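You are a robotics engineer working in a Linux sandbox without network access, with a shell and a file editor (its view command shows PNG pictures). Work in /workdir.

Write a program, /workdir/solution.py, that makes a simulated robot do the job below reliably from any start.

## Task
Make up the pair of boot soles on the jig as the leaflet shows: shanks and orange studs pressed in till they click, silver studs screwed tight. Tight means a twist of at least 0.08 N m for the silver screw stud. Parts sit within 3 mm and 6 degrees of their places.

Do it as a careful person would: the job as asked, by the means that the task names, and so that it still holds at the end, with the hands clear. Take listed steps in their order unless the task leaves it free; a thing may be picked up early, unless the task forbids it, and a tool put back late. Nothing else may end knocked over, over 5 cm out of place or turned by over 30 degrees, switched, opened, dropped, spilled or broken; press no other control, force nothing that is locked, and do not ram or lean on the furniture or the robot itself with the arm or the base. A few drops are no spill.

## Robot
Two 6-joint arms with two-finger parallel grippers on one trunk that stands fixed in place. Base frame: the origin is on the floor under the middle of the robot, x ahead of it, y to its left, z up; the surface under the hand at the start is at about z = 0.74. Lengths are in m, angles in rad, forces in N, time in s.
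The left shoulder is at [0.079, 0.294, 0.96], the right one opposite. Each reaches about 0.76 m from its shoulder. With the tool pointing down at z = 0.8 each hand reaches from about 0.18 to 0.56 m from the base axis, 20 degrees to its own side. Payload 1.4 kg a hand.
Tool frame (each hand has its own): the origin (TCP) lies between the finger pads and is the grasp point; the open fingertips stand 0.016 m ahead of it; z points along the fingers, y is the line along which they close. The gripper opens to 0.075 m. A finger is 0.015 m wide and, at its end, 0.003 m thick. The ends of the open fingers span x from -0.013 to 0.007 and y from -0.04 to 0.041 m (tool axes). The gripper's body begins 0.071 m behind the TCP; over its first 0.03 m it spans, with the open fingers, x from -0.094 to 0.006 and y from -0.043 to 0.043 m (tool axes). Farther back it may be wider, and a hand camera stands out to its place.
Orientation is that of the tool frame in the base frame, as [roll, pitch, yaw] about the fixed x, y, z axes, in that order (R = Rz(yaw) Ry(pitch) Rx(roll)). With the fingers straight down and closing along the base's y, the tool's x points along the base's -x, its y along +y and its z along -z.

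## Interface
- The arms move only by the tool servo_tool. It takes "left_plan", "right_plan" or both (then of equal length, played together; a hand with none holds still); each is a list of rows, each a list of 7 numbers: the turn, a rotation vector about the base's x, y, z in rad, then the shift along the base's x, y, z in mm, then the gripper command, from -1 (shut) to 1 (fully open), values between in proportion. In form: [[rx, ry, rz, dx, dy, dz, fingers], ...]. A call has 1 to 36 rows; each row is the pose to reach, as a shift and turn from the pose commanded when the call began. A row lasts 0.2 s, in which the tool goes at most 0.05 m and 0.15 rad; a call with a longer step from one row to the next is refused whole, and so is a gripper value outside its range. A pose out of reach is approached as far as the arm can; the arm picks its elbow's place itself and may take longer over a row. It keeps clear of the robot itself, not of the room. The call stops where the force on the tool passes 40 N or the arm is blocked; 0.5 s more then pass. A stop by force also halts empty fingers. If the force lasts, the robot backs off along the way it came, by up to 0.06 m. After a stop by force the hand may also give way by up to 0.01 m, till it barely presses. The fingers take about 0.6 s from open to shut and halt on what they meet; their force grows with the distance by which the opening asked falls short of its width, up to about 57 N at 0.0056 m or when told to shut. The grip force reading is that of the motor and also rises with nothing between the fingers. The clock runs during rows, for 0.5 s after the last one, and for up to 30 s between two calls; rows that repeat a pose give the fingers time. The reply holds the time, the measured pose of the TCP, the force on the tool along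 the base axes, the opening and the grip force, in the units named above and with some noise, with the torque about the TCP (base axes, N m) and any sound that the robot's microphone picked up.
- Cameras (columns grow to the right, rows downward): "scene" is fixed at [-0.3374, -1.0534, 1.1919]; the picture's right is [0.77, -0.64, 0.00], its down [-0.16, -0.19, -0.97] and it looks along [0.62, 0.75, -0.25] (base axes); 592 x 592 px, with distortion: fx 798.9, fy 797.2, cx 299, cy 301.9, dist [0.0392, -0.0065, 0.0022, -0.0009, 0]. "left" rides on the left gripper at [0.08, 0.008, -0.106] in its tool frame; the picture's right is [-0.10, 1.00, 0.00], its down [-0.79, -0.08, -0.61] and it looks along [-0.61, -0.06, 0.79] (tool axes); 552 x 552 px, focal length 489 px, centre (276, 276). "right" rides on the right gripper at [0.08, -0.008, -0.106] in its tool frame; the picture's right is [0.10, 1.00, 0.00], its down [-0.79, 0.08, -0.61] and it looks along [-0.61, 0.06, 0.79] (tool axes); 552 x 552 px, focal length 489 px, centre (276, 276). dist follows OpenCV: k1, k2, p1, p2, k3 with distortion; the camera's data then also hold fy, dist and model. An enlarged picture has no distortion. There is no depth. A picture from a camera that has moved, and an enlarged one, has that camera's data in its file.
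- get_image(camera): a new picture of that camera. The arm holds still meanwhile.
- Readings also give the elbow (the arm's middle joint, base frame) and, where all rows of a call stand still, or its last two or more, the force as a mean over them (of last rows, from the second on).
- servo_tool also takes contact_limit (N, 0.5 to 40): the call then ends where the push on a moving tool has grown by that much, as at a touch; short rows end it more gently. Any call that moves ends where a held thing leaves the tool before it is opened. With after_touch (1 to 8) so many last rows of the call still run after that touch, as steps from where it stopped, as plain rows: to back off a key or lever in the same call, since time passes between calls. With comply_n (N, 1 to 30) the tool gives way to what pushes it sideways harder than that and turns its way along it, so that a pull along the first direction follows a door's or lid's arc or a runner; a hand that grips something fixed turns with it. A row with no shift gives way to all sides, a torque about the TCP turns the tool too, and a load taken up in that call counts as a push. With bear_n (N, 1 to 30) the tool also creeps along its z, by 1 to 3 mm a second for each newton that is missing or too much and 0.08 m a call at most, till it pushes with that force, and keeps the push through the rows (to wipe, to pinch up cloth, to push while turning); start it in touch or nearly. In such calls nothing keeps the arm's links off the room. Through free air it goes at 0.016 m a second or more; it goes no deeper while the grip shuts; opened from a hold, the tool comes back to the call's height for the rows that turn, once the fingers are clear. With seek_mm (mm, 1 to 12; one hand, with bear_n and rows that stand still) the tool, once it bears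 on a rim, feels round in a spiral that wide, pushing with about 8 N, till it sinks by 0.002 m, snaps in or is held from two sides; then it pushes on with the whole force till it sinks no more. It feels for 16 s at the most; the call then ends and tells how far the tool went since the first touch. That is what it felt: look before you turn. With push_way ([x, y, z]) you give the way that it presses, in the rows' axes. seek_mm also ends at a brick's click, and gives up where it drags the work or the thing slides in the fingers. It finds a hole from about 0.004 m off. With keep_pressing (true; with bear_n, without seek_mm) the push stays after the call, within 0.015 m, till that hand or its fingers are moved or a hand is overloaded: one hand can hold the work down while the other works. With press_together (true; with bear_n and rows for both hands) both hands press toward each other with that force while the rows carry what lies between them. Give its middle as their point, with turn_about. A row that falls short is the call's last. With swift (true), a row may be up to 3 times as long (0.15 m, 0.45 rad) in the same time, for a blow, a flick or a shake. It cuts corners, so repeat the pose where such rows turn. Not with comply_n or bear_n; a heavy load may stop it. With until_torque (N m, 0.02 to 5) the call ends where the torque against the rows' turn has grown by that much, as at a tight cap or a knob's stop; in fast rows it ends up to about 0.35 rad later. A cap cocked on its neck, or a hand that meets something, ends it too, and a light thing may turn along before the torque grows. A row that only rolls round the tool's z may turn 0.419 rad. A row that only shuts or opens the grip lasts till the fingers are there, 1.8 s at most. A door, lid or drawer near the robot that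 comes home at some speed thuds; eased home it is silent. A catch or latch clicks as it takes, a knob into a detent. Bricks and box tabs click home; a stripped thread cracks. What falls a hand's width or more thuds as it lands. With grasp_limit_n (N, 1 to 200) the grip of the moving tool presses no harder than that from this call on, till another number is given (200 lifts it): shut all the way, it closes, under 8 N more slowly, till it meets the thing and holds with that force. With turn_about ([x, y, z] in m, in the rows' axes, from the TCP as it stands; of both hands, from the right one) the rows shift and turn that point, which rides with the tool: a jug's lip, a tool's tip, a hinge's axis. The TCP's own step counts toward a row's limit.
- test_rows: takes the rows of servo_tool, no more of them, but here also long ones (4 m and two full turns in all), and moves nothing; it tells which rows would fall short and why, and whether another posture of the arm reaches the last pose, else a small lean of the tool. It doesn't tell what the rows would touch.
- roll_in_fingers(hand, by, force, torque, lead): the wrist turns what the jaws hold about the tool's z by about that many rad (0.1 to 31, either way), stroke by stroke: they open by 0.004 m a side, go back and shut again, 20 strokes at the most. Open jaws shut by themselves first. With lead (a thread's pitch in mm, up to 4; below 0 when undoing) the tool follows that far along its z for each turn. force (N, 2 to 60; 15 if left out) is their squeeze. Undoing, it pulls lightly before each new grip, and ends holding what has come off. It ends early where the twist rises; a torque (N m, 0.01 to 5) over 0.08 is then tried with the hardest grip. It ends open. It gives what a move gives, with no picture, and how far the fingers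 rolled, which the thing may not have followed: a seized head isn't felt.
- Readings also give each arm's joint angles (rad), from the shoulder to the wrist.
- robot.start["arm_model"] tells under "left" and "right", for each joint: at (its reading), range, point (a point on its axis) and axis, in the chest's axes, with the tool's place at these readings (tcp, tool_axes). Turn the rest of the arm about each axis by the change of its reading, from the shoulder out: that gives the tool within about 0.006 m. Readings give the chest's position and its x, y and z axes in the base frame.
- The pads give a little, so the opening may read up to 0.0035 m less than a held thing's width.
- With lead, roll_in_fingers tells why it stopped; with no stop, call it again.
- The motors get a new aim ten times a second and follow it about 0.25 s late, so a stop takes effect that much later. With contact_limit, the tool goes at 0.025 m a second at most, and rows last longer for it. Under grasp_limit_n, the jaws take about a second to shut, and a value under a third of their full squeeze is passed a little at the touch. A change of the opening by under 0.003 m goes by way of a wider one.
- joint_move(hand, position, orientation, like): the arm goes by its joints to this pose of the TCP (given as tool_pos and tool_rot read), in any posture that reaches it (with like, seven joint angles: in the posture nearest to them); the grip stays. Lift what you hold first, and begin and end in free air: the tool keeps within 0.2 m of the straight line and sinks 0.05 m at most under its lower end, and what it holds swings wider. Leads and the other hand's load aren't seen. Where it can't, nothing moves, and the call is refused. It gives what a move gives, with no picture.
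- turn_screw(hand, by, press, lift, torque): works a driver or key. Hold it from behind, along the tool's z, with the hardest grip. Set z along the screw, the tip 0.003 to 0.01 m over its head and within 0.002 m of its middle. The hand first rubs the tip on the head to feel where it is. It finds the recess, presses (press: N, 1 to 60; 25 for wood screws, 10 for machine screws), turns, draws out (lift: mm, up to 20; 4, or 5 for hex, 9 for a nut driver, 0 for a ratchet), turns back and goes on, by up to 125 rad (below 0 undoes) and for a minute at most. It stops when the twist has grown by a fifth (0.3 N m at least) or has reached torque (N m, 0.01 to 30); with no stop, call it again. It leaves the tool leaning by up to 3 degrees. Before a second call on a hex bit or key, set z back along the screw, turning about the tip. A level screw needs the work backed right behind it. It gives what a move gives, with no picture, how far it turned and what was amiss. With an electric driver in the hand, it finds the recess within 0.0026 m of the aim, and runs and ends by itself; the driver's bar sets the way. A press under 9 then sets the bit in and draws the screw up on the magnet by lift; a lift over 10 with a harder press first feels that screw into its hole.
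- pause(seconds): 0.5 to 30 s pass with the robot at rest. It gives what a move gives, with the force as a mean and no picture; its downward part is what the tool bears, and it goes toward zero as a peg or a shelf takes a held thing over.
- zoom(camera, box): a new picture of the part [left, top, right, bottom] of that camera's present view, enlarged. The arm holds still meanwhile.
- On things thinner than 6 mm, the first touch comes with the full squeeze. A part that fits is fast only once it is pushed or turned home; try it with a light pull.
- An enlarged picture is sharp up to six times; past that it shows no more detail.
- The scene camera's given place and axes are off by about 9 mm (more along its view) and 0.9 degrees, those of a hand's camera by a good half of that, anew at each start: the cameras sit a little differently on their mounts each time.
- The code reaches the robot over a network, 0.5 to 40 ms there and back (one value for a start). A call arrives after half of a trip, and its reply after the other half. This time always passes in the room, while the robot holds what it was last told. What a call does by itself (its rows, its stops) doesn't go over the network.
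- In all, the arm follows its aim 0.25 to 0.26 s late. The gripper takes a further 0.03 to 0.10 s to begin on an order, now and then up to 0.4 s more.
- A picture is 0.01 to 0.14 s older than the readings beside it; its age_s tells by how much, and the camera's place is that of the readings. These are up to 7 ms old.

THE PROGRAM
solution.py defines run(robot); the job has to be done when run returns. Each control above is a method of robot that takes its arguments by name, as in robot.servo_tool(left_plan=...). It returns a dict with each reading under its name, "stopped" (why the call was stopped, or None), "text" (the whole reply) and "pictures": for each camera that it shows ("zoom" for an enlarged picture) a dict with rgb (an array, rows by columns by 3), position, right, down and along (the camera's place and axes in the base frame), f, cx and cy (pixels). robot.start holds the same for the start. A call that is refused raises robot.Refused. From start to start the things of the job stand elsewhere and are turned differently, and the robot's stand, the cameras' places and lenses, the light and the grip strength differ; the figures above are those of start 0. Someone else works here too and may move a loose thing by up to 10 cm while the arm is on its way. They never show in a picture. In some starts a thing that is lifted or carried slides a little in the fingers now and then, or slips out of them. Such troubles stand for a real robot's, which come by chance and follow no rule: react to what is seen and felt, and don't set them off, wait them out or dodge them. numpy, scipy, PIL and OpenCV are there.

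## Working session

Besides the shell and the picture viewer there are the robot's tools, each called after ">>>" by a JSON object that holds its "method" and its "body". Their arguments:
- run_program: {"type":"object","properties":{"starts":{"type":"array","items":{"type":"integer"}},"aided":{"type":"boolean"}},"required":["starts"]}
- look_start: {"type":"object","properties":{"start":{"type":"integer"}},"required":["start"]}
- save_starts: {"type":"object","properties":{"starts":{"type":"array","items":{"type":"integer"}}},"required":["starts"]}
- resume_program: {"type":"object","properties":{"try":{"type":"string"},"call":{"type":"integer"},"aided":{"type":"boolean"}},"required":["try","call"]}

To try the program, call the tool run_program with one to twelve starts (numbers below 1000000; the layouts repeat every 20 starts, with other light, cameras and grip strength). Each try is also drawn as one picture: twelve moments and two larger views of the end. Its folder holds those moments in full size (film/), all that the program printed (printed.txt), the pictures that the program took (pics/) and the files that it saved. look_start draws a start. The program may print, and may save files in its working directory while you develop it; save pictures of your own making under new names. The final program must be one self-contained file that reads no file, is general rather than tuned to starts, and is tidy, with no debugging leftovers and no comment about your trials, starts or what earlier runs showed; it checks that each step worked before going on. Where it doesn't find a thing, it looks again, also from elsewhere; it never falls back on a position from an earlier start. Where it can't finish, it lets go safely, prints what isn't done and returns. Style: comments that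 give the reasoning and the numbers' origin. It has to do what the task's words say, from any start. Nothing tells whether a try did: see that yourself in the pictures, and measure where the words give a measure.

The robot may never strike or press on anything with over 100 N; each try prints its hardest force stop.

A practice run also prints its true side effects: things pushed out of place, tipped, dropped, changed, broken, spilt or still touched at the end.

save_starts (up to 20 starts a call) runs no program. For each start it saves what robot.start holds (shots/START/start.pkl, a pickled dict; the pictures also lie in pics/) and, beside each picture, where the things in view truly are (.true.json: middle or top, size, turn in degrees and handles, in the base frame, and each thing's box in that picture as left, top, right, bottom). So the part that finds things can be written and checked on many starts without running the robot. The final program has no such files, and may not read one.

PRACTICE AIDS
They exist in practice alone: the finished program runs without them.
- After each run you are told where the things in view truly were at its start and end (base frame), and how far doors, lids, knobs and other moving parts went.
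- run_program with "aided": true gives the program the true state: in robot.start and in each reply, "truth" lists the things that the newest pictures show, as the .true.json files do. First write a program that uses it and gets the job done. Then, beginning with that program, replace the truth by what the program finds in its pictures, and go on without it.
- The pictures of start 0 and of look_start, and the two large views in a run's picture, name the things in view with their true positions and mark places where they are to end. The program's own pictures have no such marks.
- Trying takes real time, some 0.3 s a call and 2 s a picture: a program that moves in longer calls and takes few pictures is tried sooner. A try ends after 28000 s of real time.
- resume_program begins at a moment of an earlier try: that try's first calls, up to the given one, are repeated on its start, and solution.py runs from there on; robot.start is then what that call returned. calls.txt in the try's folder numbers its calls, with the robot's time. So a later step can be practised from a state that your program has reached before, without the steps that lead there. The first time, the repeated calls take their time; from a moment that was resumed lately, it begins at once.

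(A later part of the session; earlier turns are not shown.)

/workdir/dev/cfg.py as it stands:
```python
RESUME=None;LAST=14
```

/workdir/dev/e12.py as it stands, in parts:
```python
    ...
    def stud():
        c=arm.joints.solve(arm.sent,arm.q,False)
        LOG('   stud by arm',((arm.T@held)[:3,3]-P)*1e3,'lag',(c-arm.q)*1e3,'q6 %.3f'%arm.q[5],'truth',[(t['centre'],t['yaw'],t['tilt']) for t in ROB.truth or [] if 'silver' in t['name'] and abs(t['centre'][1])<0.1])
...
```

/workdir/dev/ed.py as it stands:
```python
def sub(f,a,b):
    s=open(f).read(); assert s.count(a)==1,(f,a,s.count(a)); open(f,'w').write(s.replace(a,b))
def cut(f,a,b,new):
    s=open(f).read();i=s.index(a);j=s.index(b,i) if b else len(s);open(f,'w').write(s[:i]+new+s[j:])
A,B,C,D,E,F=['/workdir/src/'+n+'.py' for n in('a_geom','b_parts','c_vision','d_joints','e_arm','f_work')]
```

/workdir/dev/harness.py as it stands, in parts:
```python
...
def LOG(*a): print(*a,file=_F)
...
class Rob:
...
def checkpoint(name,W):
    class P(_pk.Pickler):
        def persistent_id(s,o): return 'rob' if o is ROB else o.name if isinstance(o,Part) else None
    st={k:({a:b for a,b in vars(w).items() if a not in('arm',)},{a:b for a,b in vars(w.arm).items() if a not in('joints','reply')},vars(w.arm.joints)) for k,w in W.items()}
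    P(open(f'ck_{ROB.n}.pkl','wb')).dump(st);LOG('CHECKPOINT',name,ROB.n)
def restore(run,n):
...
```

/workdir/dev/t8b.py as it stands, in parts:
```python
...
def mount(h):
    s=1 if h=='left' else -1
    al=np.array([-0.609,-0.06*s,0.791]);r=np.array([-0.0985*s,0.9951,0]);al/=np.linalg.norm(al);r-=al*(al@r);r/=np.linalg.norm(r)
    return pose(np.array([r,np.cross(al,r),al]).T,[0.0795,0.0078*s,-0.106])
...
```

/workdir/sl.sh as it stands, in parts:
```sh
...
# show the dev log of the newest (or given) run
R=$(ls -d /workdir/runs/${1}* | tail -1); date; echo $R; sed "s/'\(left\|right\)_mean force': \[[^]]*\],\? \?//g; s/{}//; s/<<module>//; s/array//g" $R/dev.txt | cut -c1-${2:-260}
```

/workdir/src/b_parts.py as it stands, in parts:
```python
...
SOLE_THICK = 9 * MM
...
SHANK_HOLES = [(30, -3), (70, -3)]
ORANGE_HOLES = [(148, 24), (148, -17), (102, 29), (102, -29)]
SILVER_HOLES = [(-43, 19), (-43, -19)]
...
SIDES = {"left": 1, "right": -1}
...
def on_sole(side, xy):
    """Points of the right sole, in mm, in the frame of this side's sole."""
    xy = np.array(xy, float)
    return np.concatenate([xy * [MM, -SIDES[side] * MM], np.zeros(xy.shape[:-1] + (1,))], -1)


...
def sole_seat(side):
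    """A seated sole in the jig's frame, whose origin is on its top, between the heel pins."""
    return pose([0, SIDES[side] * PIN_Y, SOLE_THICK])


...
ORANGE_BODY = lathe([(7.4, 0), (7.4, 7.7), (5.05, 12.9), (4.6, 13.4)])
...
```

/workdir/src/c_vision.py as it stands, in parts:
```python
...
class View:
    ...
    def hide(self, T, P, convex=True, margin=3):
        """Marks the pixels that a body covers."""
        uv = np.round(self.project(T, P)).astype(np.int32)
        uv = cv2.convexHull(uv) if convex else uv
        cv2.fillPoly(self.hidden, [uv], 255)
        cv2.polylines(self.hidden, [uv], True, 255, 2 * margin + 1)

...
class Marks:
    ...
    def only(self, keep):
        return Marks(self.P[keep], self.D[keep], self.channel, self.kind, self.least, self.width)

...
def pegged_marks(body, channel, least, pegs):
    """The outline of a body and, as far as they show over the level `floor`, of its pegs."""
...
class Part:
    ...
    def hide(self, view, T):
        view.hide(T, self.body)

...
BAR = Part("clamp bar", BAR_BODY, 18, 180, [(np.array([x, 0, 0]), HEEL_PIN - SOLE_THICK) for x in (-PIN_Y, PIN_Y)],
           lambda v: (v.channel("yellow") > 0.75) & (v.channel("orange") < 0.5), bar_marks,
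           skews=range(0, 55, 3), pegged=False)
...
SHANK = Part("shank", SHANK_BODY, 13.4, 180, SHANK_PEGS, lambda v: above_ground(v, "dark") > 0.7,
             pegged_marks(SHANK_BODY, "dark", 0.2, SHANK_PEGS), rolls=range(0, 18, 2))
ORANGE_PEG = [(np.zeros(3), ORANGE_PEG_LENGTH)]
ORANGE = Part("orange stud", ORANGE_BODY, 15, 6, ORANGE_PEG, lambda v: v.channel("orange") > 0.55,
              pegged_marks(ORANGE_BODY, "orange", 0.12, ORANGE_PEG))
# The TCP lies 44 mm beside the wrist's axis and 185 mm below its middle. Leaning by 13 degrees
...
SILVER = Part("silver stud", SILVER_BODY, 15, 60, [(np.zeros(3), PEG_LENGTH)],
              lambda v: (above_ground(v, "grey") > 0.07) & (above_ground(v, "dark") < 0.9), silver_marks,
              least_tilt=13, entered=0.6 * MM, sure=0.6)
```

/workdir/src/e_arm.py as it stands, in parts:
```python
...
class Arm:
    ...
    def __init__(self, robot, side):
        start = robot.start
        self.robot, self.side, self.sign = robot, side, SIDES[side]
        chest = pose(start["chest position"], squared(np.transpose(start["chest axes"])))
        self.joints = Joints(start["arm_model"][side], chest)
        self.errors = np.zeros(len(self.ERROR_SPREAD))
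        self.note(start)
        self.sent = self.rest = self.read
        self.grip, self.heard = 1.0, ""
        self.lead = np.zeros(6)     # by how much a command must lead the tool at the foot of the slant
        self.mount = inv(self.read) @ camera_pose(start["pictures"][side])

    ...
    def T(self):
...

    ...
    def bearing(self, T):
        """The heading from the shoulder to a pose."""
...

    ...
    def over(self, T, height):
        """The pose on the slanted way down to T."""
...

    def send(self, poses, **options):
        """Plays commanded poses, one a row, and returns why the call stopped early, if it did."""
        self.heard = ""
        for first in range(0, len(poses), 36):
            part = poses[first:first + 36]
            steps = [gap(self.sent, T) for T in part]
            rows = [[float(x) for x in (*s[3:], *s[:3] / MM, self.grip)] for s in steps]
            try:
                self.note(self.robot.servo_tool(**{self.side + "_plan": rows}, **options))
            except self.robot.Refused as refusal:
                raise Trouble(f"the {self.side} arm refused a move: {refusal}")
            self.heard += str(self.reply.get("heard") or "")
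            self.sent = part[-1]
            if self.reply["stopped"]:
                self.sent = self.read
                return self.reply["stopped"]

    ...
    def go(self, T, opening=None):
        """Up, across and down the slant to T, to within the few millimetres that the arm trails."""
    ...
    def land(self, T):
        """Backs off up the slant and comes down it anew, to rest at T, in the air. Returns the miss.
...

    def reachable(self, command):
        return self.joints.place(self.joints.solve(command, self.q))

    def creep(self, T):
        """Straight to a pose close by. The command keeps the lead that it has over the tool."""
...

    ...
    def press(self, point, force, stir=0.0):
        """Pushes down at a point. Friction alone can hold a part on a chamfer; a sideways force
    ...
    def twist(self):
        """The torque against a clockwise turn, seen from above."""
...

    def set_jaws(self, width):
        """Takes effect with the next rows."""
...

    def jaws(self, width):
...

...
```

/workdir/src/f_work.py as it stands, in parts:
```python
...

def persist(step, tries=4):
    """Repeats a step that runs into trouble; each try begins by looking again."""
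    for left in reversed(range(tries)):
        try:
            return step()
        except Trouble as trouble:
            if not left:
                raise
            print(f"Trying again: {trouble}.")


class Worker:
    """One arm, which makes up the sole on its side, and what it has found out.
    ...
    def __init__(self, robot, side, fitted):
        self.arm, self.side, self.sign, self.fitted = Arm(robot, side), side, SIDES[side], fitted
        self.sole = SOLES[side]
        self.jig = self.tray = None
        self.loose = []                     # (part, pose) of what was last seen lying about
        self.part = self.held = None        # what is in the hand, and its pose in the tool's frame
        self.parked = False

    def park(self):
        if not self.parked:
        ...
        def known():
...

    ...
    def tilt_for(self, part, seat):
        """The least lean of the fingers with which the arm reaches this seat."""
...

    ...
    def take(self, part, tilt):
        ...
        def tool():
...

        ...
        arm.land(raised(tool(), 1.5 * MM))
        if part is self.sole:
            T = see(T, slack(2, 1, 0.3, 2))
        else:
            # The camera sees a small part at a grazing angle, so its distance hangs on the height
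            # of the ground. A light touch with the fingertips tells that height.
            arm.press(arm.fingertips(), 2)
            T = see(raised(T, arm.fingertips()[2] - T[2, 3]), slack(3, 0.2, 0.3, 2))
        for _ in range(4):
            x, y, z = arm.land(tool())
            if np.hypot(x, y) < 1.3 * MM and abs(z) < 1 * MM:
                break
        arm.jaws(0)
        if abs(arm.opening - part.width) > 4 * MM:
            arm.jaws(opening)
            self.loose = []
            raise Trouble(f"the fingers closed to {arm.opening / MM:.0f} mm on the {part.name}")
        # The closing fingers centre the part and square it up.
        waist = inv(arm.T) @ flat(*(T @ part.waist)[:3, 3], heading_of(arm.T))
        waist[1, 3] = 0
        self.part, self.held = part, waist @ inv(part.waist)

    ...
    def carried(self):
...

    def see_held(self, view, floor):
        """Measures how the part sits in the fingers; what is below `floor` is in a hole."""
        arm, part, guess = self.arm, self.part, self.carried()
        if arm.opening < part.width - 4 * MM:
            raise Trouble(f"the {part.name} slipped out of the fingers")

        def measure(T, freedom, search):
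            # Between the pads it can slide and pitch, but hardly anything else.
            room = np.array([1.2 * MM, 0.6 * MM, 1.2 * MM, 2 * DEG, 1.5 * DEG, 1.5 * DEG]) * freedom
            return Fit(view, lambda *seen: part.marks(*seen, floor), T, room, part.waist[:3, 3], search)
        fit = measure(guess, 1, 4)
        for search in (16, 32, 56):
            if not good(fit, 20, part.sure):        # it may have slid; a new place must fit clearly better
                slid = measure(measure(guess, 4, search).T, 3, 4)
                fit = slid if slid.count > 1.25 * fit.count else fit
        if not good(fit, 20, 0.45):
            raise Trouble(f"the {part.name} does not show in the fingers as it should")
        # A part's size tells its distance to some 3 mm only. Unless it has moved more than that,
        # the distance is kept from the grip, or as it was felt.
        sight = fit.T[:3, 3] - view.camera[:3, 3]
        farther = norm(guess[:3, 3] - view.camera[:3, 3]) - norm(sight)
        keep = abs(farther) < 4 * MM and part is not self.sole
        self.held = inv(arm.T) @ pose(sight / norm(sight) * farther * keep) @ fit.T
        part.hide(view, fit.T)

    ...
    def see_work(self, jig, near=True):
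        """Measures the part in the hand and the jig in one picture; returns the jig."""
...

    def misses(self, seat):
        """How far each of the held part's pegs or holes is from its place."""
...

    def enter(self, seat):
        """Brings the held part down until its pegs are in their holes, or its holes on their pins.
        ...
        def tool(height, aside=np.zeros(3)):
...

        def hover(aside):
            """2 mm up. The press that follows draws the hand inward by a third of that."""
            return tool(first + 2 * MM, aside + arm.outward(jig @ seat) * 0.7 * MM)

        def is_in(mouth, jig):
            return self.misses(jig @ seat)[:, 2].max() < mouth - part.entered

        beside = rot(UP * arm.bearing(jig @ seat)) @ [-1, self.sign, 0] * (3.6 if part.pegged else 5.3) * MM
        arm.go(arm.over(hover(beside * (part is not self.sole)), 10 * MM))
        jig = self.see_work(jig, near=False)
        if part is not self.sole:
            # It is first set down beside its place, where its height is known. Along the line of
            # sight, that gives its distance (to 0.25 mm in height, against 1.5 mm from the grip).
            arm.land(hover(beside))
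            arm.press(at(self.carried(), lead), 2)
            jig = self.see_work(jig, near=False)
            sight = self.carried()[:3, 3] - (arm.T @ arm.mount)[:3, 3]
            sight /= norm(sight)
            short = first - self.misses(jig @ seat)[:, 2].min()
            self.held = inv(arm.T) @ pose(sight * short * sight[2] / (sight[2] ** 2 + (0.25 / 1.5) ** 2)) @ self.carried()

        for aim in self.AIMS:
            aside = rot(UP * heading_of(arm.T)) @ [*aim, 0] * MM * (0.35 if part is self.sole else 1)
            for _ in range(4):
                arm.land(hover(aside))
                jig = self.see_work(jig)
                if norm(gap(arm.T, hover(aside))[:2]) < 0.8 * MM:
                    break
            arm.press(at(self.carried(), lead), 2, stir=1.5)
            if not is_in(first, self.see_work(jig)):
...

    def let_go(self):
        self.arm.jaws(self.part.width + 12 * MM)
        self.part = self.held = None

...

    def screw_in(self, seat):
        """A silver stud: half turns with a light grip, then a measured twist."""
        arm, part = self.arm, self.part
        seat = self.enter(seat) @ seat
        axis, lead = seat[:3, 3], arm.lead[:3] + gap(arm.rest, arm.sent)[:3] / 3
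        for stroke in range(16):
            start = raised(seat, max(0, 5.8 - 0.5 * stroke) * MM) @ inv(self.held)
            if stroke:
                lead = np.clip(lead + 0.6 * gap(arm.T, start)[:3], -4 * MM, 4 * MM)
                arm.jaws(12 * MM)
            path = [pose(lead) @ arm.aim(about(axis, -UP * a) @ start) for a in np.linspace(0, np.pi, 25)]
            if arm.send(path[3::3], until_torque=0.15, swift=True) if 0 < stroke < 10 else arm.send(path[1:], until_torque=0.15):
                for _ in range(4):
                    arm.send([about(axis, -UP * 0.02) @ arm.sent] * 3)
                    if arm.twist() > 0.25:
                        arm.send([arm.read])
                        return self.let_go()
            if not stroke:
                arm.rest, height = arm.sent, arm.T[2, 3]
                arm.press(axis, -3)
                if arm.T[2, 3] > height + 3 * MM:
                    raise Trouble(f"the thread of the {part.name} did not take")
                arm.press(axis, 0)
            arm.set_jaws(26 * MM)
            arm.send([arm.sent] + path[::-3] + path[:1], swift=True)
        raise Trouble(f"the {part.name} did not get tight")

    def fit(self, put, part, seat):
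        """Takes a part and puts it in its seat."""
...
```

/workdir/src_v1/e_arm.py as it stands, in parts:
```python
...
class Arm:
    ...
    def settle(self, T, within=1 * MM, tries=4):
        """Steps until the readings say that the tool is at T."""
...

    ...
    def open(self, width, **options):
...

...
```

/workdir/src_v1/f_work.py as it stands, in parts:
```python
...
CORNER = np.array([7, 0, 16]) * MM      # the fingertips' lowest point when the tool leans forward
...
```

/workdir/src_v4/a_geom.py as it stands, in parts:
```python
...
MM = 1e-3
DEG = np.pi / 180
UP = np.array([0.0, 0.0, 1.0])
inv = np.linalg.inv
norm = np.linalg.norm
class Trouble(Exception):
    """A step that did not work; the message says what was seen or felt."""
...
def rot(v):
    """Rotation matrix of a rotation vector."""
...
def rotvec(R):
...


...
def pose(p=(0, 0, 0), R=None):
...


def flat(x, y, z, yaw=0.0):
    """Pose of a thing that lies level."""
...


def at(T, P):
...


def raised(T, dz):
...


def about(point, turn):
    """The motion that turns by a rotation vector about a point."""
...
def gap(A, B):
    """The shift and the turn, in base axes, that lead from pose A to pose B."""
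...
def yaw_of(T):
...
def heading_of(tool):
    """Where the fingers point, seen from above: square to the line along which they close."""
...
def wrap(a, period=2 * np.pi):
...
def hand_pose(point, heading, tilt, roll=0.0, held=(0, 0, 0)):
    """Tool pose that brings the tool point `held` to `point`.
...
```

```bash
cd /workdir && sed "s/'\(left\|right\)_mean force': \[[^]]*\],\? \?//g; s/{}//; s/<<module>//; s/array//g" runs/023_start2/dev.txt | awk '/===== 16/{p=1} /===== 17/{p=0} p' | grep -v TEXT | grep "screw_in" | cut -c1-240 | tail -52; ls runs/024_start2 | head -8; tail -30 runs/024_start2/dev.txt | cut -c1-240
```

```text
#415 t=833.8  left go<enter<screw_in  (21, ([-4.6, -205.5, 28.1])) -> [462.2 54.5 800.3] F [-1.5, 1.1, -0.6] M [0.01, 0.06, -0.01] w 0.014 50.6   7.7s
#417 t=836.1  left land<enter<screw_in  (8, ([1.9, -5.7, -8.9])) -> [463.6 50.0 791.9] F [-1.5, 1.2, -0.3] M [-0.01, -0.01, 0.0] w 0.014 50.5   3.0s
#418 t=837.3  left press<enter<screw_in  (3, ([-3.4, 2.4, -6.7])) -> [463.0 50.6 788.8] F [1.4, -0.3, 2.9] M [0.03, 0.02, 0.01] w 0.014 51.4   3.8s
#420 t=840.2  left land<enter<screw_in  (11, ([3.2, -8.0, -3.2])) -> [465.1 42.5 787.8] F [-2.2, 0.8, 2.2] M [0.03, -0.08, 0.04] w 0.014 51.2   8.6s
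#422 t=847.9  left screw_in<once<persist {'until_torque': 0.15} (24, ([0.7, 2.7, 4.5])) -> [465.8 48.7 787.5] F [6.1, -3.6, 0.0] M [-0.05, -0.04, 0.06] w 0.014 50.9   35.8s
#423 t=851.6  left screw_in<once<persist {'swift': True} (15, ([1.4, -3.9, 0.5])) -> [465.6 40.6 781.8] F [1.5, -0.8, 0.6] M [0.0, -0.01, -0.01] w 0.0256 0.0   9.1s
#424 t=853.0  left jaws<screw_in<once  (3, ([0.0, 0.0, 0.0])) -> [463.6 39.5 782.3] F [-0.1, 0.6, 0.4] M [-0.09, 0.0, -0.08] w 0.0146 15.0   4.3s
#425 t=856.0  left screw_in<once<persist {'until_torque': 0.15, 'swift': True} (12, ([-1.4, 5.3, 2.2])) -> [467.8 52.0 781.2] F [6.3, -2.7, -2.3] M [0.03, 0.02, 0.1] w 0.0146 15.6   14.5s
#426 t=859.8  left screw_in<once<persist {'swift': True} (15, ([1.4, -3.9, 0.5])) -> [465.7 41.7 784.4] F [1.9, -0.8, 0.0] M [-0.02, 0.0, -0.01] w 0.0254 0.0   9.4s
#427 t=861.1  left jaws<screw_in<once  (3, ([0.0, 0.0, 0.0])) -> [465.3 42.4 784.8] F [0.8, -0.7, -0.3] M [-0.03, -0.02, -0.02] w 0.0143 15.1   3.9s
#428 t=865.0  left screw_in<once<persist {'until_torque': 0.15, 'swift': True} (12, ([-1.5, 4.6, 0.4])) -> [466.7 51.5 784.1] F [2.0, -1.9, 0.1] M [0.06, -0.1, 0.05] w 0.0143 15.8   17.5s
#429 t=868.8  left screw_in<once<persist {'swift': True} (15, ([1.4, -3.9, 0.5])) -> [465.3 42.0 786.4] F [0.7, -0.7, -0.5] M [-0.01, 0.03, -0.07] w 0.0256 0.0   6.7s
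#430 t=870.1  left jaws<screw_in<once  (3, ([0.0, 0.0, 0.0])) -> [465.1 42.4 786.3] F [1.0, 0.0, -0.4] M [-0.03, -0.03, -0.05] w 0.0143 14.6   3.1s
#431 t=873.7  left screw_in<once<persist {'until_torque': 0.15, 'swift': True} (12, ([-1.2, 4.5, -1.1])) -> [467.1 52.1 785.8] F [7.1, -4.3, -0.1] M [0.06, 0.02, 0.11] w 0.0143 15.2   13.5s
#432 t=877.4  left screw_in<once<persist {'swift': True} (15, ([1.4, -3.9, 0.5])) -> [465.1 43.5 786.4] F [-2.3, 1.6, -0.9] M [-0.01, -0.05, -0.05] w 0.0256 0.2   6.2s
#433 t=878.8  left jaws<screw_in<once  (3, ([0.0, 0.0, 0.0])) -> [465.2 43.9 786.5] F [-1.8, 0.9, -0.4] M [0.04, -0.04, -0.01] w 0.0143 14.7   4.2s
#434 t=882.3  left screw_in<once<persist {'until_torque': 0.15, 'swift': True} (12, ([-1.1, 3.6, -1.5])) -> [467.3 52.1 785.9] F [5.3, -3.6, -0.1] M [0.07, 0.05, 0.07] w 0.0142 14.2   15.0s
#435 t=886.0  left screw_in<once<persist {'swift': True} (15, ([1.4, -3.9, 0.5])) -> [466.3 41.9 784.0] F [1.5, -2.2, -0.6] M [-0.04, 0.02, 0.0] w 0.0262 0.0   6.9s
#436 t=887.4  left jaws<screw_in<once  (3, ([0.0, 0.0, 0.0])) -> [465.4 42.4 784.1] F [1.5, -1.6, 0.4] M [0.0, 0.02, 0.01] w 0.0146 19.2   3.7s
#437 t=891.3  left screw_in<once<persist {'until_torque': 0.15, 'swift': True} (12, ([-1.8, 4.5, -0.3])) -> [467.9 52.6 783.8] F [7.5, -4.0, 0.5] M [0.03, 0.11, 0.06] w 0.0146 19.2   11.8s
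#438 t=895.0  left screw_in<once<persist {'swift': True} (15, ([1.4, -3.9, 0.5])) -> [465.4 43.5 784.3] F [1.2, -0.9, 0.3] M [-0.01, 0.04, -0.04] w 0.0265 0.1   6.1s
#439 t=896.4  left jaws<screw_in<once  (3, ([0.0, 0.0, 0.0])) -> [465.0 43.5 784.3] F [1.0, -1.3, 0.6] M [0.01, -0.01, -0.02] w 0.0145 18.7   3.0s
#440 t=899.9  left screw_in<once<persist {'until_torque': 0.15, 'swift': True} (12, ([-1.3, 3.5, -0.8])) -> [466.7 52.4 783.6] F [2.2, -1.9, -0.2] M [0.04, -0.13, 0.06] w 0.0145 18.8   12.8s
#441 t=903.6  left screw_in<once<persist {'swift': True} (15, ([1.4, -3.9, 0.5])) -> [466.8 42.3 784.1] F [1.7, -0.9, -0.9] M [-0.02, 0.0, 0.0] w 0.0264 0.0   5.9s
#442 t=905.0  left jaws<screw_in<once  (3, ([0.0, 0.0, 0.0])) -> [465.2 43.3 783.9] F [-0.7, 0.4, 0.2] M [-0.07, -0.03, 0.01] w 0.0148 19.3   4.0s
#443 t=908.9  left screw_in<once<persist {'until_torque': 0.15, 'swift': True} (12, ([-2.1, 4.3, -1.0])) -> [467.8 51.3 783.6] F [7.2, -3.6, 0.1] M [0.09, 0.01, 0.05] w 0.0147 19.2   12.0s
#444 t=912.6  left screw_in<once<persist {'swift': True} (15, ([1.4, -3.9, 0.5])) -> [465.2 43.0 783.1] F [1.5, -0.6, -0.2] M [-0.06, -0.03, 0.01] w 0.0263 0.0   4.9s
#445 t=913.9  left jaws<screw_in<once  (3, ([0.0, 0.0, 0.0])) -> [465.3 43.3 783.5] F [1.6, -0.5, 0.3] M [0.01, -0.01, 0.0] w 0.0146 19.1   3.0s
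#446 t=917.5  left screw_in<once<persist {'until_torque': 0.15, 'swift': True} (12, ([-1.2, 3.8, -0.7])) -> [467.2 52.0 782.7] F [6.0, -2.3, -0.2] M [-0.01, -0.02, 0.08] w 0.0146 19.6   12.1s
#447 t=921.0  left screw_in<once<persist {'swift': True} (15, ([1.4, -3.9, 0.5])) -> [465.7 44.2 783.3] F [2.2, -1.5, -0.6] M [0.01, 0.0, 0.04] w 0.0264 0.1   5.2s
#448 t=922.4  left jaws<screw_in<once  (3, ([0.0, 0.0, 0.0])) -> [465.6 44.7 783.2] F [1.3, -0.8, -0.2] M [0.04, 0.01, -0.01] w 0.0145 19.0   3.0s
#449 t=925.9  left screw_in<once<persist {'until_torque': 0.15, 'swift': True} (12, ([-1.5, 3.1, -1.1])) -> [466.4 51.0 782.1] F [3.0, -1.1, 0.1] M [0.06, -0.09, 0.05] w 0.0145 19.1   12.9s
#450 t=929.6  left screw_in<once<persist {'swift': True} (15, ([1.4, -3.9, 0.5])) -> [464.9 43.7 780.7] F [-4.0, 0.7, -0.5] M [0.0, -0.03, 0.02] w 0.0266 0.0   6.8s
#451 t=930.9  left jaws<screw_in<once  (3, ([0.0, 0.0, 0.0])) -> [465.5 43.5 781.9] F [5.5, -4.3, 0.9] M [0.0, 0.0, 0.01] w 0.0144 15.1   4.1s
#452 t=936.9  left screw_in<once<persist {'until_torque': 0.15} (24, ([-1.0, 3.4, -1.0])) -> [467.0 51.2 780.5] F [3.6, -0.8, -0.7] M [0.06, -0.02, 0.03] w 0.0144 15.2   21.7s
#453 t=940.6  left screw_in<once<persist {'swift': True} (15, ([1.4, -3.9, 0.5])) -> [466.7 41.3 783.3] F [0.0, 0.0, 0.5] M [-0.01, -0.01, -0.02] w 0.0253 0.1   6.3s
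#454 t=942.0  left jaws<screw_in<once  (3, ([0.0, 0.0, 0.0])) -> [465.4 42.3 783.2] F [1.9, -2.2, -0.6] M [0.04, 0.04, 0.0] w 0.0143 13.9   3.4s
#455 t=948.3  left screw_in<once<persist {'until_torque': 0.15} (24, ([-2.1, 4.9, -1.7])) -> [466.6 52.3 782.2] F [2.1, -1.6, 0.4] M [-0.02, -0.04, 0.2] w 0.0144 14.1   22.7s
#456 t=952.0  left screw_in<once<persist {'swift': True} (15, ([1.4, -3.9, 0.5])) -> [465.1 44.2 781.9] F [-1.8, 1.0, -0.2] M [0.0, -0.03, -0.01] w 0.0264 0.1   5.7s
#457 t=953.4  left jaws<screw_in<once  (3, ([0.0, 0.0, 0.0])) -> [465.0 44.3 781.5] F [-4.2, 2.7, 0.0] M [-0.09, -0.09, 0.06] w 0.0147 19.2   4.0s
#458 t=954.6  left screw_in<once<persist {'until_torque': 0.15} (24, ([-1.1, 3.1, -0.9])) -> [463.8 43.0 781.9] F [1.5, -0.8, 1.1] M [-0.06, -0.01, -0.02] w 0.0149 21.1 stopped in row 3 (left hand): the torque grew by the amount asked; the 
#459 t=955.8  left screw_in<once<persist  (3, ([-0.2, -0.1, 0.0])) -> [463.7 43.4 781.7] F [-1.0, 1.9, 0.8] M [-0.09, -0.09, 0.19] w 0.0149 20.9   3.3s
#460 t=956.9  left screw_in<once<persist  (3, ([-0.2, -0.1, 0.0])) -> [463.5 43.2 781.7] F [-2.9, 1.9, 0.1] M [-0.04, -0.09, 0.29] w 0.0149 21.3   4.3s
#461 t=957.6  left screw_in<once<persist  (1, ([0.0, 0.3, -0.2])) -> [463.7 43.2 781.8] F [-1.3, 0.0, 0.4] M [-0.04, -0.08, 0.1] w 0.0149 21.7   3.5s
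#462 t=959.0  left jaws<let_go<screw_in  (3, ([0.0, 0.0, 0.0])) -> [463.7 43.3 781.7] F [0.1, 1.3, 0.0] M [-0.04, 0.0, 0.04] w 0.0273 0.1   2.4s
calls.txt
dev.txt
film
film.png
moves.pkl
o001.jpg
o002.jpg
o003.jpg
#121 t=209.6  right go<run  (11, array([-3.6, -7.0, 15.3])) -> [477.7 -42.7 795.8] F [-0.8, -0.8, 0.1] M [0.0, 0.03, 0.01] w 0.0326 0.0   4.1s
#122 t=212.0  right land<run  (9, array([2.2, 8.1, -15.2])) -> [479.8 -34.6 781.5] F [-1.1, -0.5, 1.6] M [0.0, 0.0, 0.0] w 0.0326 0.1   3.2s
   LAND lead [1.7 1.0 -1.8] [0.2 -0.2 -0.3] off [-0.2 0.0 0.9] [0.2 -0.1 0.1]
#123 t=213.1  right press<run  (3, array([-6.8, -3.4, -8.8])) -> [478.4 -34.9 778.1] F [-1.0, -1.0, 1.7] M [0.03, 0.0, -0.01] w 0.0326 0.0   2.4s
   PRESS (2,) {} moved [-1.3 0.4 -3.4] [-0.2 0.4 -0.2]
#124 pic 13 right ['run'] 1.1s
   fit run share 0.72 n 297 x [-0.6 -0.6 -1.1 -0.1 0.3 -0.3 -0.0 -0.1 0.8 -0.5] doubt [0.2 0.1 0.1 0.1 0.0 0.1] T [510.5 11.8 749.9] [0.0 -0.0 -0.6]
TOUCH right 35 2 corners [np.float64(1.15), np.float64(1.13)] tilt 34.70872854677526 belief 0.34144838975969094
#125 t=214.4  right press<run  (3, array([-6.8, -3.4, -8.5])) -> [478.2 -34.8 777.9] F [-0.2, -0.3, 4.3] M [0.02, 0.01, 0.0] w 0.0326 0.0   3.2s
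   PRESS (4,) {} moved [-0.1 0.2 -0.2] [-0.0 0.1 -0.0]
#126 pic 14 right ['run'] 1.6s
   fit run share 0.74 n 306 x [-0.9 -0.5 -1.3 -0.0 0.4 -0.2 -0.0 -0.2 0.7 -0.4] doubt [0.2 0.1 0.1 0.1 0.0 0.1] T [510.2 11.9 749.7] [0.1 0.1 -0.6]
TOUCH right 35 4 corners [np.float64(1.09), np.float64(1.13)] tilt 34.703878218654296 belief 0.14552277433799166
#127 t=215.9  right press<run  (4, array([13.6, 6.9, 17.3])) -> [481.0 -33.2 780.3] F [-1.1, -1.6, 0.0] M [0.02, -0.02, -0.01] w 0.0324 0.0   2.6s
   PRESS (0,) {} moved [3.2 -0.1 2.4] [0.3 -0.5 -0.2]
#128 t=218.8  right go<run  (12, array([-2.5, -7.7, 14.1])) -> [477.3 -41.9 793.8] F [-0.8, -0.7, 0.5] M [-0.02, 0.03, 0.03] w 0.0324 0.1   4.8s
#129 t=221.2  right land<run  (9, array([2.3, 7.8, -14.3])) -> [478.4 -34.0 780.2] F [-1.1, -0.3, 0.9] M [0.0, 0.0, 0.04] w 0.0324 0.1   3.4s
   LAND lead [2.2 0.3 -0.7] [0.1 -0.4 -0.1] off [-1.0 0.7 0.7] [0.1 0.1 -0.1]
#130 t=222.4  right press<run  (3, array([-7.4, -3.9, -10.0])) -> [477.7 -35.1 777.0] F [0.1, -0.2, 2.3] M [0.01, 0.03, -0.01] w 0.0321 0.1   2.6s
   PRESS (2,) {} moved [-1.2 -0.6 -3.2] [-0.2 0.3 -0.0]
#131 pic 15 right ['run'] 1.1s
   fit run share 0.50 n 203 x [-0.2 -1.2 -1.0 -0.1 0.2 -0.3 -0.0 0.1 0.7 -0.5] doubt [0.3 0.2 0.1 0.1 0.0 0.1] T [510.9 11.2 749.9] [0.1 -0.1 -0.6]
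TOUCH right 45 2 corners [np.float64(1.16), np.float64(1.24)] tilt 44.536294967722625 belief 0.34053183231197437
#132 t=223.8  right press<run  (4, array([-8.5, -6.5, -10.7])) -> [477.2 -34.9 776.6] F [-0.8, -0.8, 3.8] M [0.04, 0.0, 0.0] w 0.032 0.1   4.1s
   PRESS (4,) {} moved [-0.3 0.4 -0.4] [-0.3 0.0 0.1]
#133 pic 16 right ['run'] 1.2s
   fit run share 0.52 n 207 x [-0.8 -0.8 -1.6 -0.1 0.3 -0.1 -0.0 -0.0 0.8 -0.4] doubt [0.3 0.2 0.1 0.1 0.0 0.1] T [510.2 11.4 749.4] [0.1 -0.0 -0.4]
TOUCH right 45 4 corners [np.float64(1.17), np.float64(1.42)] tilt 44.618660548739115 belief -0.12756578116135397
#134 t=225.3  right press<run  (4, array([15.9, 10.4, 20.7])) -> [479.5 -34.1 778.4] F [-0.4, -0.9, -0.7] M [-0.02, 0.02, 0.03] w 0.032 0.0   3.0s
   PRESS (0,) {} moved [2.4 -0.5 1.8] [0.4 -0.5 -0.2]
```

```bash
cd /workdir && rm -rf src_v5 && cp -r src src_v5 && python3 - <<'E'
exec(open('dev/ed.py').read())
sub(C,'''              pegged_marks(ORANGE_BODY, "orange", 0.12, ORANGE_PEG))''','''              pegged_marks(ORANGE_BODY, "orange", 0.12, ORANGE_PEG), sure=0.6)''')
sub(E,'''        self.grip, self.heard = 1.0, ""
''','''        self.grip, self.clicked = 1.0, False
''')
sub(E,'''        self.heard = ""
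        for first''','''        for first''')
sub(E,'''            self.heard += str(self.reply.get("heard") or "")
''','''            self.clicked |= "snap" in str(self.reply.get("heard"))
''')
sub(F,"def persist(step, tries=4):","def persist(step, tries=5):")
sub(F,'''        self.parked = False

    def park''','''        self.felt = False                   # whether its distance from the camera is known by touch
        self.parked = False

    def park''')
cut(F,'''        arm.jaws(0)
        if abs(arm.opening''','''        # The closing fingers centre''','''        # Fingers that close much askew ride up on a part, so they only turn it, for the next try.
        askew = abs(grip[1]) > 36 * DEG
        arm.jaws(part.width + 8 * MM if askew else 0)
        width, arm.clicked = arm.opening, False
        if askew or abs(width - part.width) > 4 * MM:
            arm.jaws(opening)
            self.loose = []
            raise Trouble(f"the {part.name} lay askew" if askew else
                          f"the fingers closed to {width / MM:.0f} mm on the {part.name}")
''')
cut(F,'''        # A part's size tells its distance''','''        part.hide(view, fit.T)''','''        # A small part's size tells its distance to some 3 mm only. Unless it has plainly slid,
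        # the distance is kept from the grip, or as it was felt.
        shift, sight = fit.T[:3, 3] - guess[:3, 3], self.sight()
        slid = norm(np.cross(shift, sight)) > 1.5 * MM
        keep = part is not self.sole and not (slid and abs(shift @ sight) > 4 * MM)
        self.held = inv(arm.T) @ pose(-sight * (shift @ sight) * keep) @ fit.T
        self.felt &= not slid
''')
sub(F,'''    def see_held(self''','''    def sight(self):
        """The direction from the camera to the held part."""
        way = self.carried()[:3, 3] - (self.arm.T @ self.arm.mount)[:3, 3]
        return way / norm(way)

    def see_held(self''')
cut(F,'''        beside = rot(UP * arm.bearing''','''            for _ in range(4):
                arm.land(hover(aside))''','''        beside = rot(UP * arm.bearing(jig @ seat)) @ [-1, self.sign, 0] * (3.6 if part.pegged else 5.3) * MM
        arm.go(arm.over(hover(beside * (part is not self.sole)), 10 * MM))
        jig, self.felt = self.see_work(jig, near=False), False
        for aim in self.AIMS:
            if not self.felt and part is not self.sole:
                # It is first set down beside its place, where its height is known. Along the line of
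                # sight, that gives its distance (to 0.25 mm in height, against 1.5 mm from the grip).
                arm.land(hover(beside))
                arm.press(at(self.carried(), lead), 2)
                jig, sight = self.see_work(jig, near=False), self.sight()
                short = first - self.misses(jig @ seat)[:, 2].min()
                farther = short * sight[2] / (sight[2] ** 2 + (0.25 / 1.5) ** 2)
                self.held, self.felt = inv(arm.T) @ pose(sight * farther) @ self.carried(), True
            aside = rot(UP * heading_of(arm.T)) @ [*aim, 0] * MM * (0.35 if part is self.sole else 1)
''')
cut(F,'''    def let_go(self):''',None,'''    def proud(self, jig, seat):
        """How high the held part stands over its seat. Its pegs are in their holes, so it must
        be where the line of sight passes over them."""
        miss, sight = self.misses(self.see_work(jig, near=False) @ seat).mean(0), self.sight()
        return miss[2] - sight[2] * (miss[:2] @ sight[:2]) / (sight[:2] @ sight[:2])

    def let_go(self):
        self.arm.jaws(self.part.width + 12 * MM)
        self.part = self.held = None

    def bring(self, part, seat, start):
        """Takes a part, enters it and begins with start(jig), as often as need be. Returns the jig."""
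        def once():
            if self.part and self.arm.opening < part.width - 4 * MM:
                self.part, self.loose = None, []
            if self.part is None:
                self.take(part, self.tilt_for(part, seat))
            jig = self.enter(seat)
            start(jig)
            return jig
        return persist(once)

    # ---- the leaflet's steps

    def lay(self, part, seat):
        """A sole or the bar: onto the pins, and down until it rests."""
        def lower(jig):
            for _ in range(3):
                self.arm.creep(raised(jig @ seat, -3 * MM) @ inv(self.held))
                jig = self.see_work(jig)
                if self.misses(jig @ seat)[:, 2].max() < 1.5 * MM:
                    return
            raise Trouble(f"the {part.name} sticks on its pins")
        self.bring(part, seat, lower)
        self.let_go()

    def push(self, point):
        """Harder and harder until it clicks, which takes about 5 N. Returns whether it did."""
        arm = self.arm
        for force in (5, 7.5, 10):
            if arm.clicked or arm.press(point, force):
                break
        arm.press(point, 0)
        return arm.clicked

    def press_in(self, part, seat):
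        """A shank or an orange stud."""
        arm = self.arm

        def push_held(jig):
            if not self.push(self.carried()[:3, 3]) and self.proud(jig, seat) > 3 * MM:
                raise Trouble(f"the {part.name} did not go in")
        top = at(self.bring(part, seat, push_held) @ seat, UP * part.body[:, 2].max())
        self.let_go()

        def push_on_top():
            """Freed from the grip it stands straight in its holes, and the shut fingers press it home."""
            above = hand_pose(top + UP * 2 * MM, heading_of(arm.T), self.tilt_for(part, seat), held=CORNER)
            arm.go(arm.over(above, 10 * MM), 0)
            arm.settle(above)
            if not self.push(top):
                raise Trouble(f"the {part.name} did not click")
        if not arm.clicked:
            persist(push_on_top, 3)

    def stroke(self, start, axis, swift):
        """Half a turn clockwise from a commanded pose, or until the twist rises. Returns whether it did."""
        arm = self.arm
        path = [start(about(axis, -UP * a)) for a in np.linspace(0, np.pi, 25)]
        return path

    def screw_in(self, part, seat):
        """A silver stud: half turns with a light grip, then a measured twist."""
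        arm, lead = self.arm, np.zeros(3)

        def half_turn(jig, turned):
            """The commands for a stroke. The thread is 5.8 mm long and rises 1 mm a turn."""
            start = raised(jig @ seat, max(0, 5.8 - turned) * MM) @ inv(grip)
            axis = (jig @ seat)[:3, 3]
            return start, [pose(lead) @ arm.aim(about(axis, -UP * a) @ start) for a in np.linspace(0, np.pi, 25)]

        def start_thread(jig):
            nonlocal grip, lead
            grip, lead = self.held, arm.lead[:3] + gap(arm.rest, arm.sent)[:3] / 3
            arm.send(half_turn(jig, 0)[1][1:], until_torque=0.15)
            arm.rest, height = arm.sent, arm.T[2, 3]
            arm.press((jig @ seat)[:3, 3], -2)
            LOG("PULL", (arm.T[2, 3] - height) / MM, self.proud(jig, seat) / MM)
            arm.press((jig @ seat)[:3, 3], 0)
        grip = None
        jig = self.bring(part, seat, start_thread)
        axis = (jig @ seat)[:3, 3]
        for stroke in range(1, 20):
            start, path = half_turn(jig, stroke / 2)
            turned = wrap(heading_of(start) - heading_of(arm.T) - np.pi / 2) + np.pi / 2
            arm.set_jaws(26 * MM)
            arm.send([arm.sent] + path[int(np.clip(turned / np.pi * 24, 0, 24)):0:-3] + path[:1] * 2, swift=True)
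            lead = np.clip(lead + 0.6 * gap(arm.T, start)[:3], -4 * MM, 4 * MM)
            path = half_turn(jig, stroke / 2)[1]
            arm.jaws(12 * MM)
            if arm.opening < 13 * MM:
                raise Trouble(f"the {part.name} fell out of its hole")
            swift = stroke < 10
            if arm.send(path[3::3] if swift else path[1:], until_torque=0.15, swift=swift) and self.tighten(axis):
                if self.proud(jig, seat) < 1.5 * MM:
                    return self.let_go()
        raise Trouble(f"the {part.name} did not get tight")

    def tighten(self, axis):
        """Up to 0.1 N m of the reading is the wrist's own friction, so 0.25 leaves well over the 0.08 asked."""
        arm = self.arm
        for _ in range(5):
            arm.send([about(axis, -UP * 0.02) @ arm.sent] * 3)
            if arm.twist() > 0.25:
                arm.send([arm.read] * 2)
                return True
        return False

    def seat_on_sole(self, xy, yaw):
        """A seat in the jig's frame; yaw(bearing) gives the heading of the fingers there."""
        seat = sole_seat(self.side) @ pose(on_sole(self.side, xy))
        return seat @ pose(R=rot(UP * yaw(self.arm.bearing(self.jig @ seat) - yaw_of(self.jig))))

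    def steps(self, kind):
        if kind == "sole":
            return [(self.lay, self.sole, sole_seat(self.side))]
        if kind == "bar":
            return [(self.lay, BAR, flat(0, 0, SOLE_THICK, -self.sign * np.pi / 2))]
        if kind == "shank":
            return [(self.press_in, SHANK, self.seat_on_sole(np.mean(SHANK_HOLES, 0), lambda b: 0))]
        if kind == "orange":
            return [(self.press_in, ORANGE, self.seat_on_sole(xy, lambda b: b)) for xy in ORANGE_HOLES]
        return [(self.screw_in, SILVER, self.seat_on_sole(xy, lambda b: b + np.pi / 2)) for xy in SILVER_HOLES]
''')
cut(F,"    def stroke(self, start","    def screw_in","")
cut(F,'''        for _ in range(4):
            x, y, z = arm.land(tool())''','''        # Fingers that close much''','''        arm.settle(tool())
''')
sub(E,'''    def reachable(self''','''    def settle(self, T):
        """Lands again and again, until the miss is small."""
        for _ in range(4):
            x, y, z = self.land(T)
            if np.hypot(x, y) < 1.3 * MM and abs(z) < 1 * MM:
                return

    def reachable(self''')
E
cat > dev/full.py <<'E'
ORDER=[('sole','right'),('sole','left'),('bar','right'),('shank','right'),('shank','left'),('orange','left'),('orange','right'),('silver','right'),('silver','left')]
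_proud0=Worker.proud
def _proud(self,*a):
    p=_proud0(self,*a);LOG('   PROUD %.1f'%(p/MM));return p
Worker.proud=_proud
def run(robot):
    global ROB
    resume=RESUME if robot.start['time_s']>1 else None
    ROB=Rob(robot,resume[1] if resume else 0)
    if resume:
        W=restore(*resume)
        for w in W.values(): w.felt=False;w.arm.clicked=False
    else:
        fitted=[];W={s:Worker(ROB,s,fitted) for s in SIDES}
    def use(s):
        W['left' if s=='right' else 'right'].park();W[s].parked=False;return W[s]
    if not resume:
        for s in('left','right'):
            w=use(s);persist(w.survey);LOG('errors',w.arm.errors/DEG,'mount',w.arm.mount[:3,3]*1e3,'jig',w.jig[:3,3]*1e3,rotvec(w.jig[:3,:3])/DEG)
        checkpoint('survey',W)
    fitted=W['left'].fitted;k=0
    for kind,s in ORDER:
        for do,part,seat in W[s].steps(kind):
            k+=1
            if k<=len(fitted): continue
            if k>(RLAST if resume else LAST): return
            LOG('=====',k,s,part.name,_tm.strftime('%H:%M:%S'))
            use(s);do(part,seat);fitted.append((part,seat));checkpoint(part.name,W)
    for w in W.values(): w.park()
E
echo "RESUME=('026_start8',276);RLAST=14;LAST=13" > dev/cfg.py; ./build.sh dev/harness.py dev/cfg.py dev/full.py; sed -n '/def screw_in/,/def tighten/p' src/f_work.py
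```

```text
1450 solution.py
    def screw_in(self, part, seat):
        """A silver stud: half turns with a light grip, then a measured twist."""
        arm, lead = self.arm, np.zeros(3)

        def half_turn(jig, turned):
            """The commands for a stroke. The thread is 5.8 mm long and rises 1 mm a turn."""
            start = raised(jig @ seat, max(0, 5.8 - turned) * MM) @ inv(grip)
            axis = (jig @ seat)[:3, 3]
            return start, [pose(lead) @ arm.aim(about(axis, -UP * a) @ start) for a in np.linspace(0, np.pi, 25)]

        def start_thread(jig):
            nonlocal grip, lead
            grip, lead = self.held, arm.lead[:3] + gap(arm.rest, arm.sent)[:3] / 3
            arm.send(half_turn(jig, 0)[1][1:], until_torque=0.15)
            arm.rest, height = arm.sent, arm.T[2, 3]
            arm.press((jig @ seat)[:3, 3], -2)
            LOG("PULL", (arm.T[2, 3] - height) / MM, self.proud(jig, seat) / MM)
            arm.press((jig @ seat)[:3, 3], 0)
        grip = None
        jig = self.bring(part, seat, start_thread)
        axis = (jig @ seat)[:3, 3]
        for stroke in range(1, 20):
            start, path = half_turn(jig, stroke / 2)
            turned = wrap(heading_of(start) - heading_of(arm.T) - np.pi / 2) + np.pi / 2
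            arm.set_jaws(26 * MM)
            arm.send([arm.sent] + path[int(np.clip(turned / np.pi * 24, 0, 24)):0:-3] + path[:1] * 2, swift=True)
            lead = np.clip(lead + 0.6 * gap(arm.T, start)[:3], -4 * MM, 4 * MM)
            path = half_turn(jig, stroke / 2)[1]
            arm.jaws(12 * MM)
            if arm.opening < 13 * MM:
                raise Trouble(f"the {part.name} fell out of its hole")
            swift = stroke < 10
            if arm.send(path[3::3] if swift else path[1:], until_torque=0.15, swift=swift) and self.tighten(axis):
                if self.proud(jig, seat) < 1.5 * MM:
                    return self.let_go()
        raise Trouble(f"the {part.name} did not get tight")

    def tighten(self, axis):
```

>>> {"method": "resume_program", "body": {"try": "026_start8", "call": 276}}

```text
start 8: the program ran to its end; ended at 791 s after 176 calls; force stops 0; side effects: none; picture: runs/027_start8/film.png
truly, at the start (base frame, m): left boot sole middle [0.556, 0.37, 0.757], turned -86.0 degrees; right boot sole middle [0.567, -0.428, 0.757], turned -88.0 degrees; yellow clamp bar middle [0.667, -0.31, 0.758], turned -90.0 degrees; black shank middle [0.61, 0.247, 0.754], turned 6.0 degrees; orange stud middle [0.519, 0.212, 0.756], turned -84.0 degrees; orange stud middle [0.513, 0.262, 0.756], turned -84.0 degrees; orange stud middle [0.563, 0.217, 0.756], turned -84.0 degrees; orange stud middle [0.558, 0.267, 0.756], turned -84.0 degrees; silver screw stud middle [0.474, 0.207, 0.757], turned -84.0 degrees; silver screw stud middle [0.468, 0.257, 0.757], turned -84.0 degrees; black shank middle [0.607, -0.3, 0.754], turned 0.0 degrees; orange stud middle [0.512, -0.275, 0.756], turned -90.0 degrees; orange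 stud middle [0.512, -0.325, 0.756], turned -90.0 degrees; orange stud middle [0.557, -0.275, 0.756], turned -90.0 degrees; orange stud middle [0.557, -0.325, 0.756], turned -90.0 degrees; silver screw stud middle [0.467, -0.275, 0.757], turned -90.0 degrees
truly, at the end (base frame, m): left boot sole middle [0.566, 0.069, 0.756], turned -90.0 degrees; right boot sole middle [0.566, -0.039, 0.756], turned -90.0 degrees; yellow clamp bar middle [0.511, 0.016, 0.766], turned 90.0 degrees; black shank middle [0.56, 0.072, 0.762], turned 90.0 degrees; orange stud middle [0.658, 0.087, 0.764], turned -83.0 degrees; orange stud middle [0.658, 0.046, 0.764], turned -87.0 degrees; orange stud middle [0.612, 0.098, 0.766], turned -92.0 degrees; orange stud middle [0.613, 0.04, 0.764], turned -103.0 degrees; silver screw stud middle [0.474, 0.207, 0.757], turned -84.0 degrees; silver screw stud middle [0.468, 0.257, 0.757], turned -84.0 degrees; black shank middle [0.56, -0.042, 0.762], turned -91.0 degrees; orange stud middle [0.659, -0.016, 0.764], turned -89.0 degrees; orange stud middle [0.658, -0.057, 0.764], turned -44.0 degrees; orange stud middle [0.613, -0.01, 0.764], turned -74.0 degrees; orange stud middle [0.612, -0.068, 0.764], turned -55.0 degrees; silver screw stud middle [0.468, -0.019, 0.766], turned 36.0 degrees
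```

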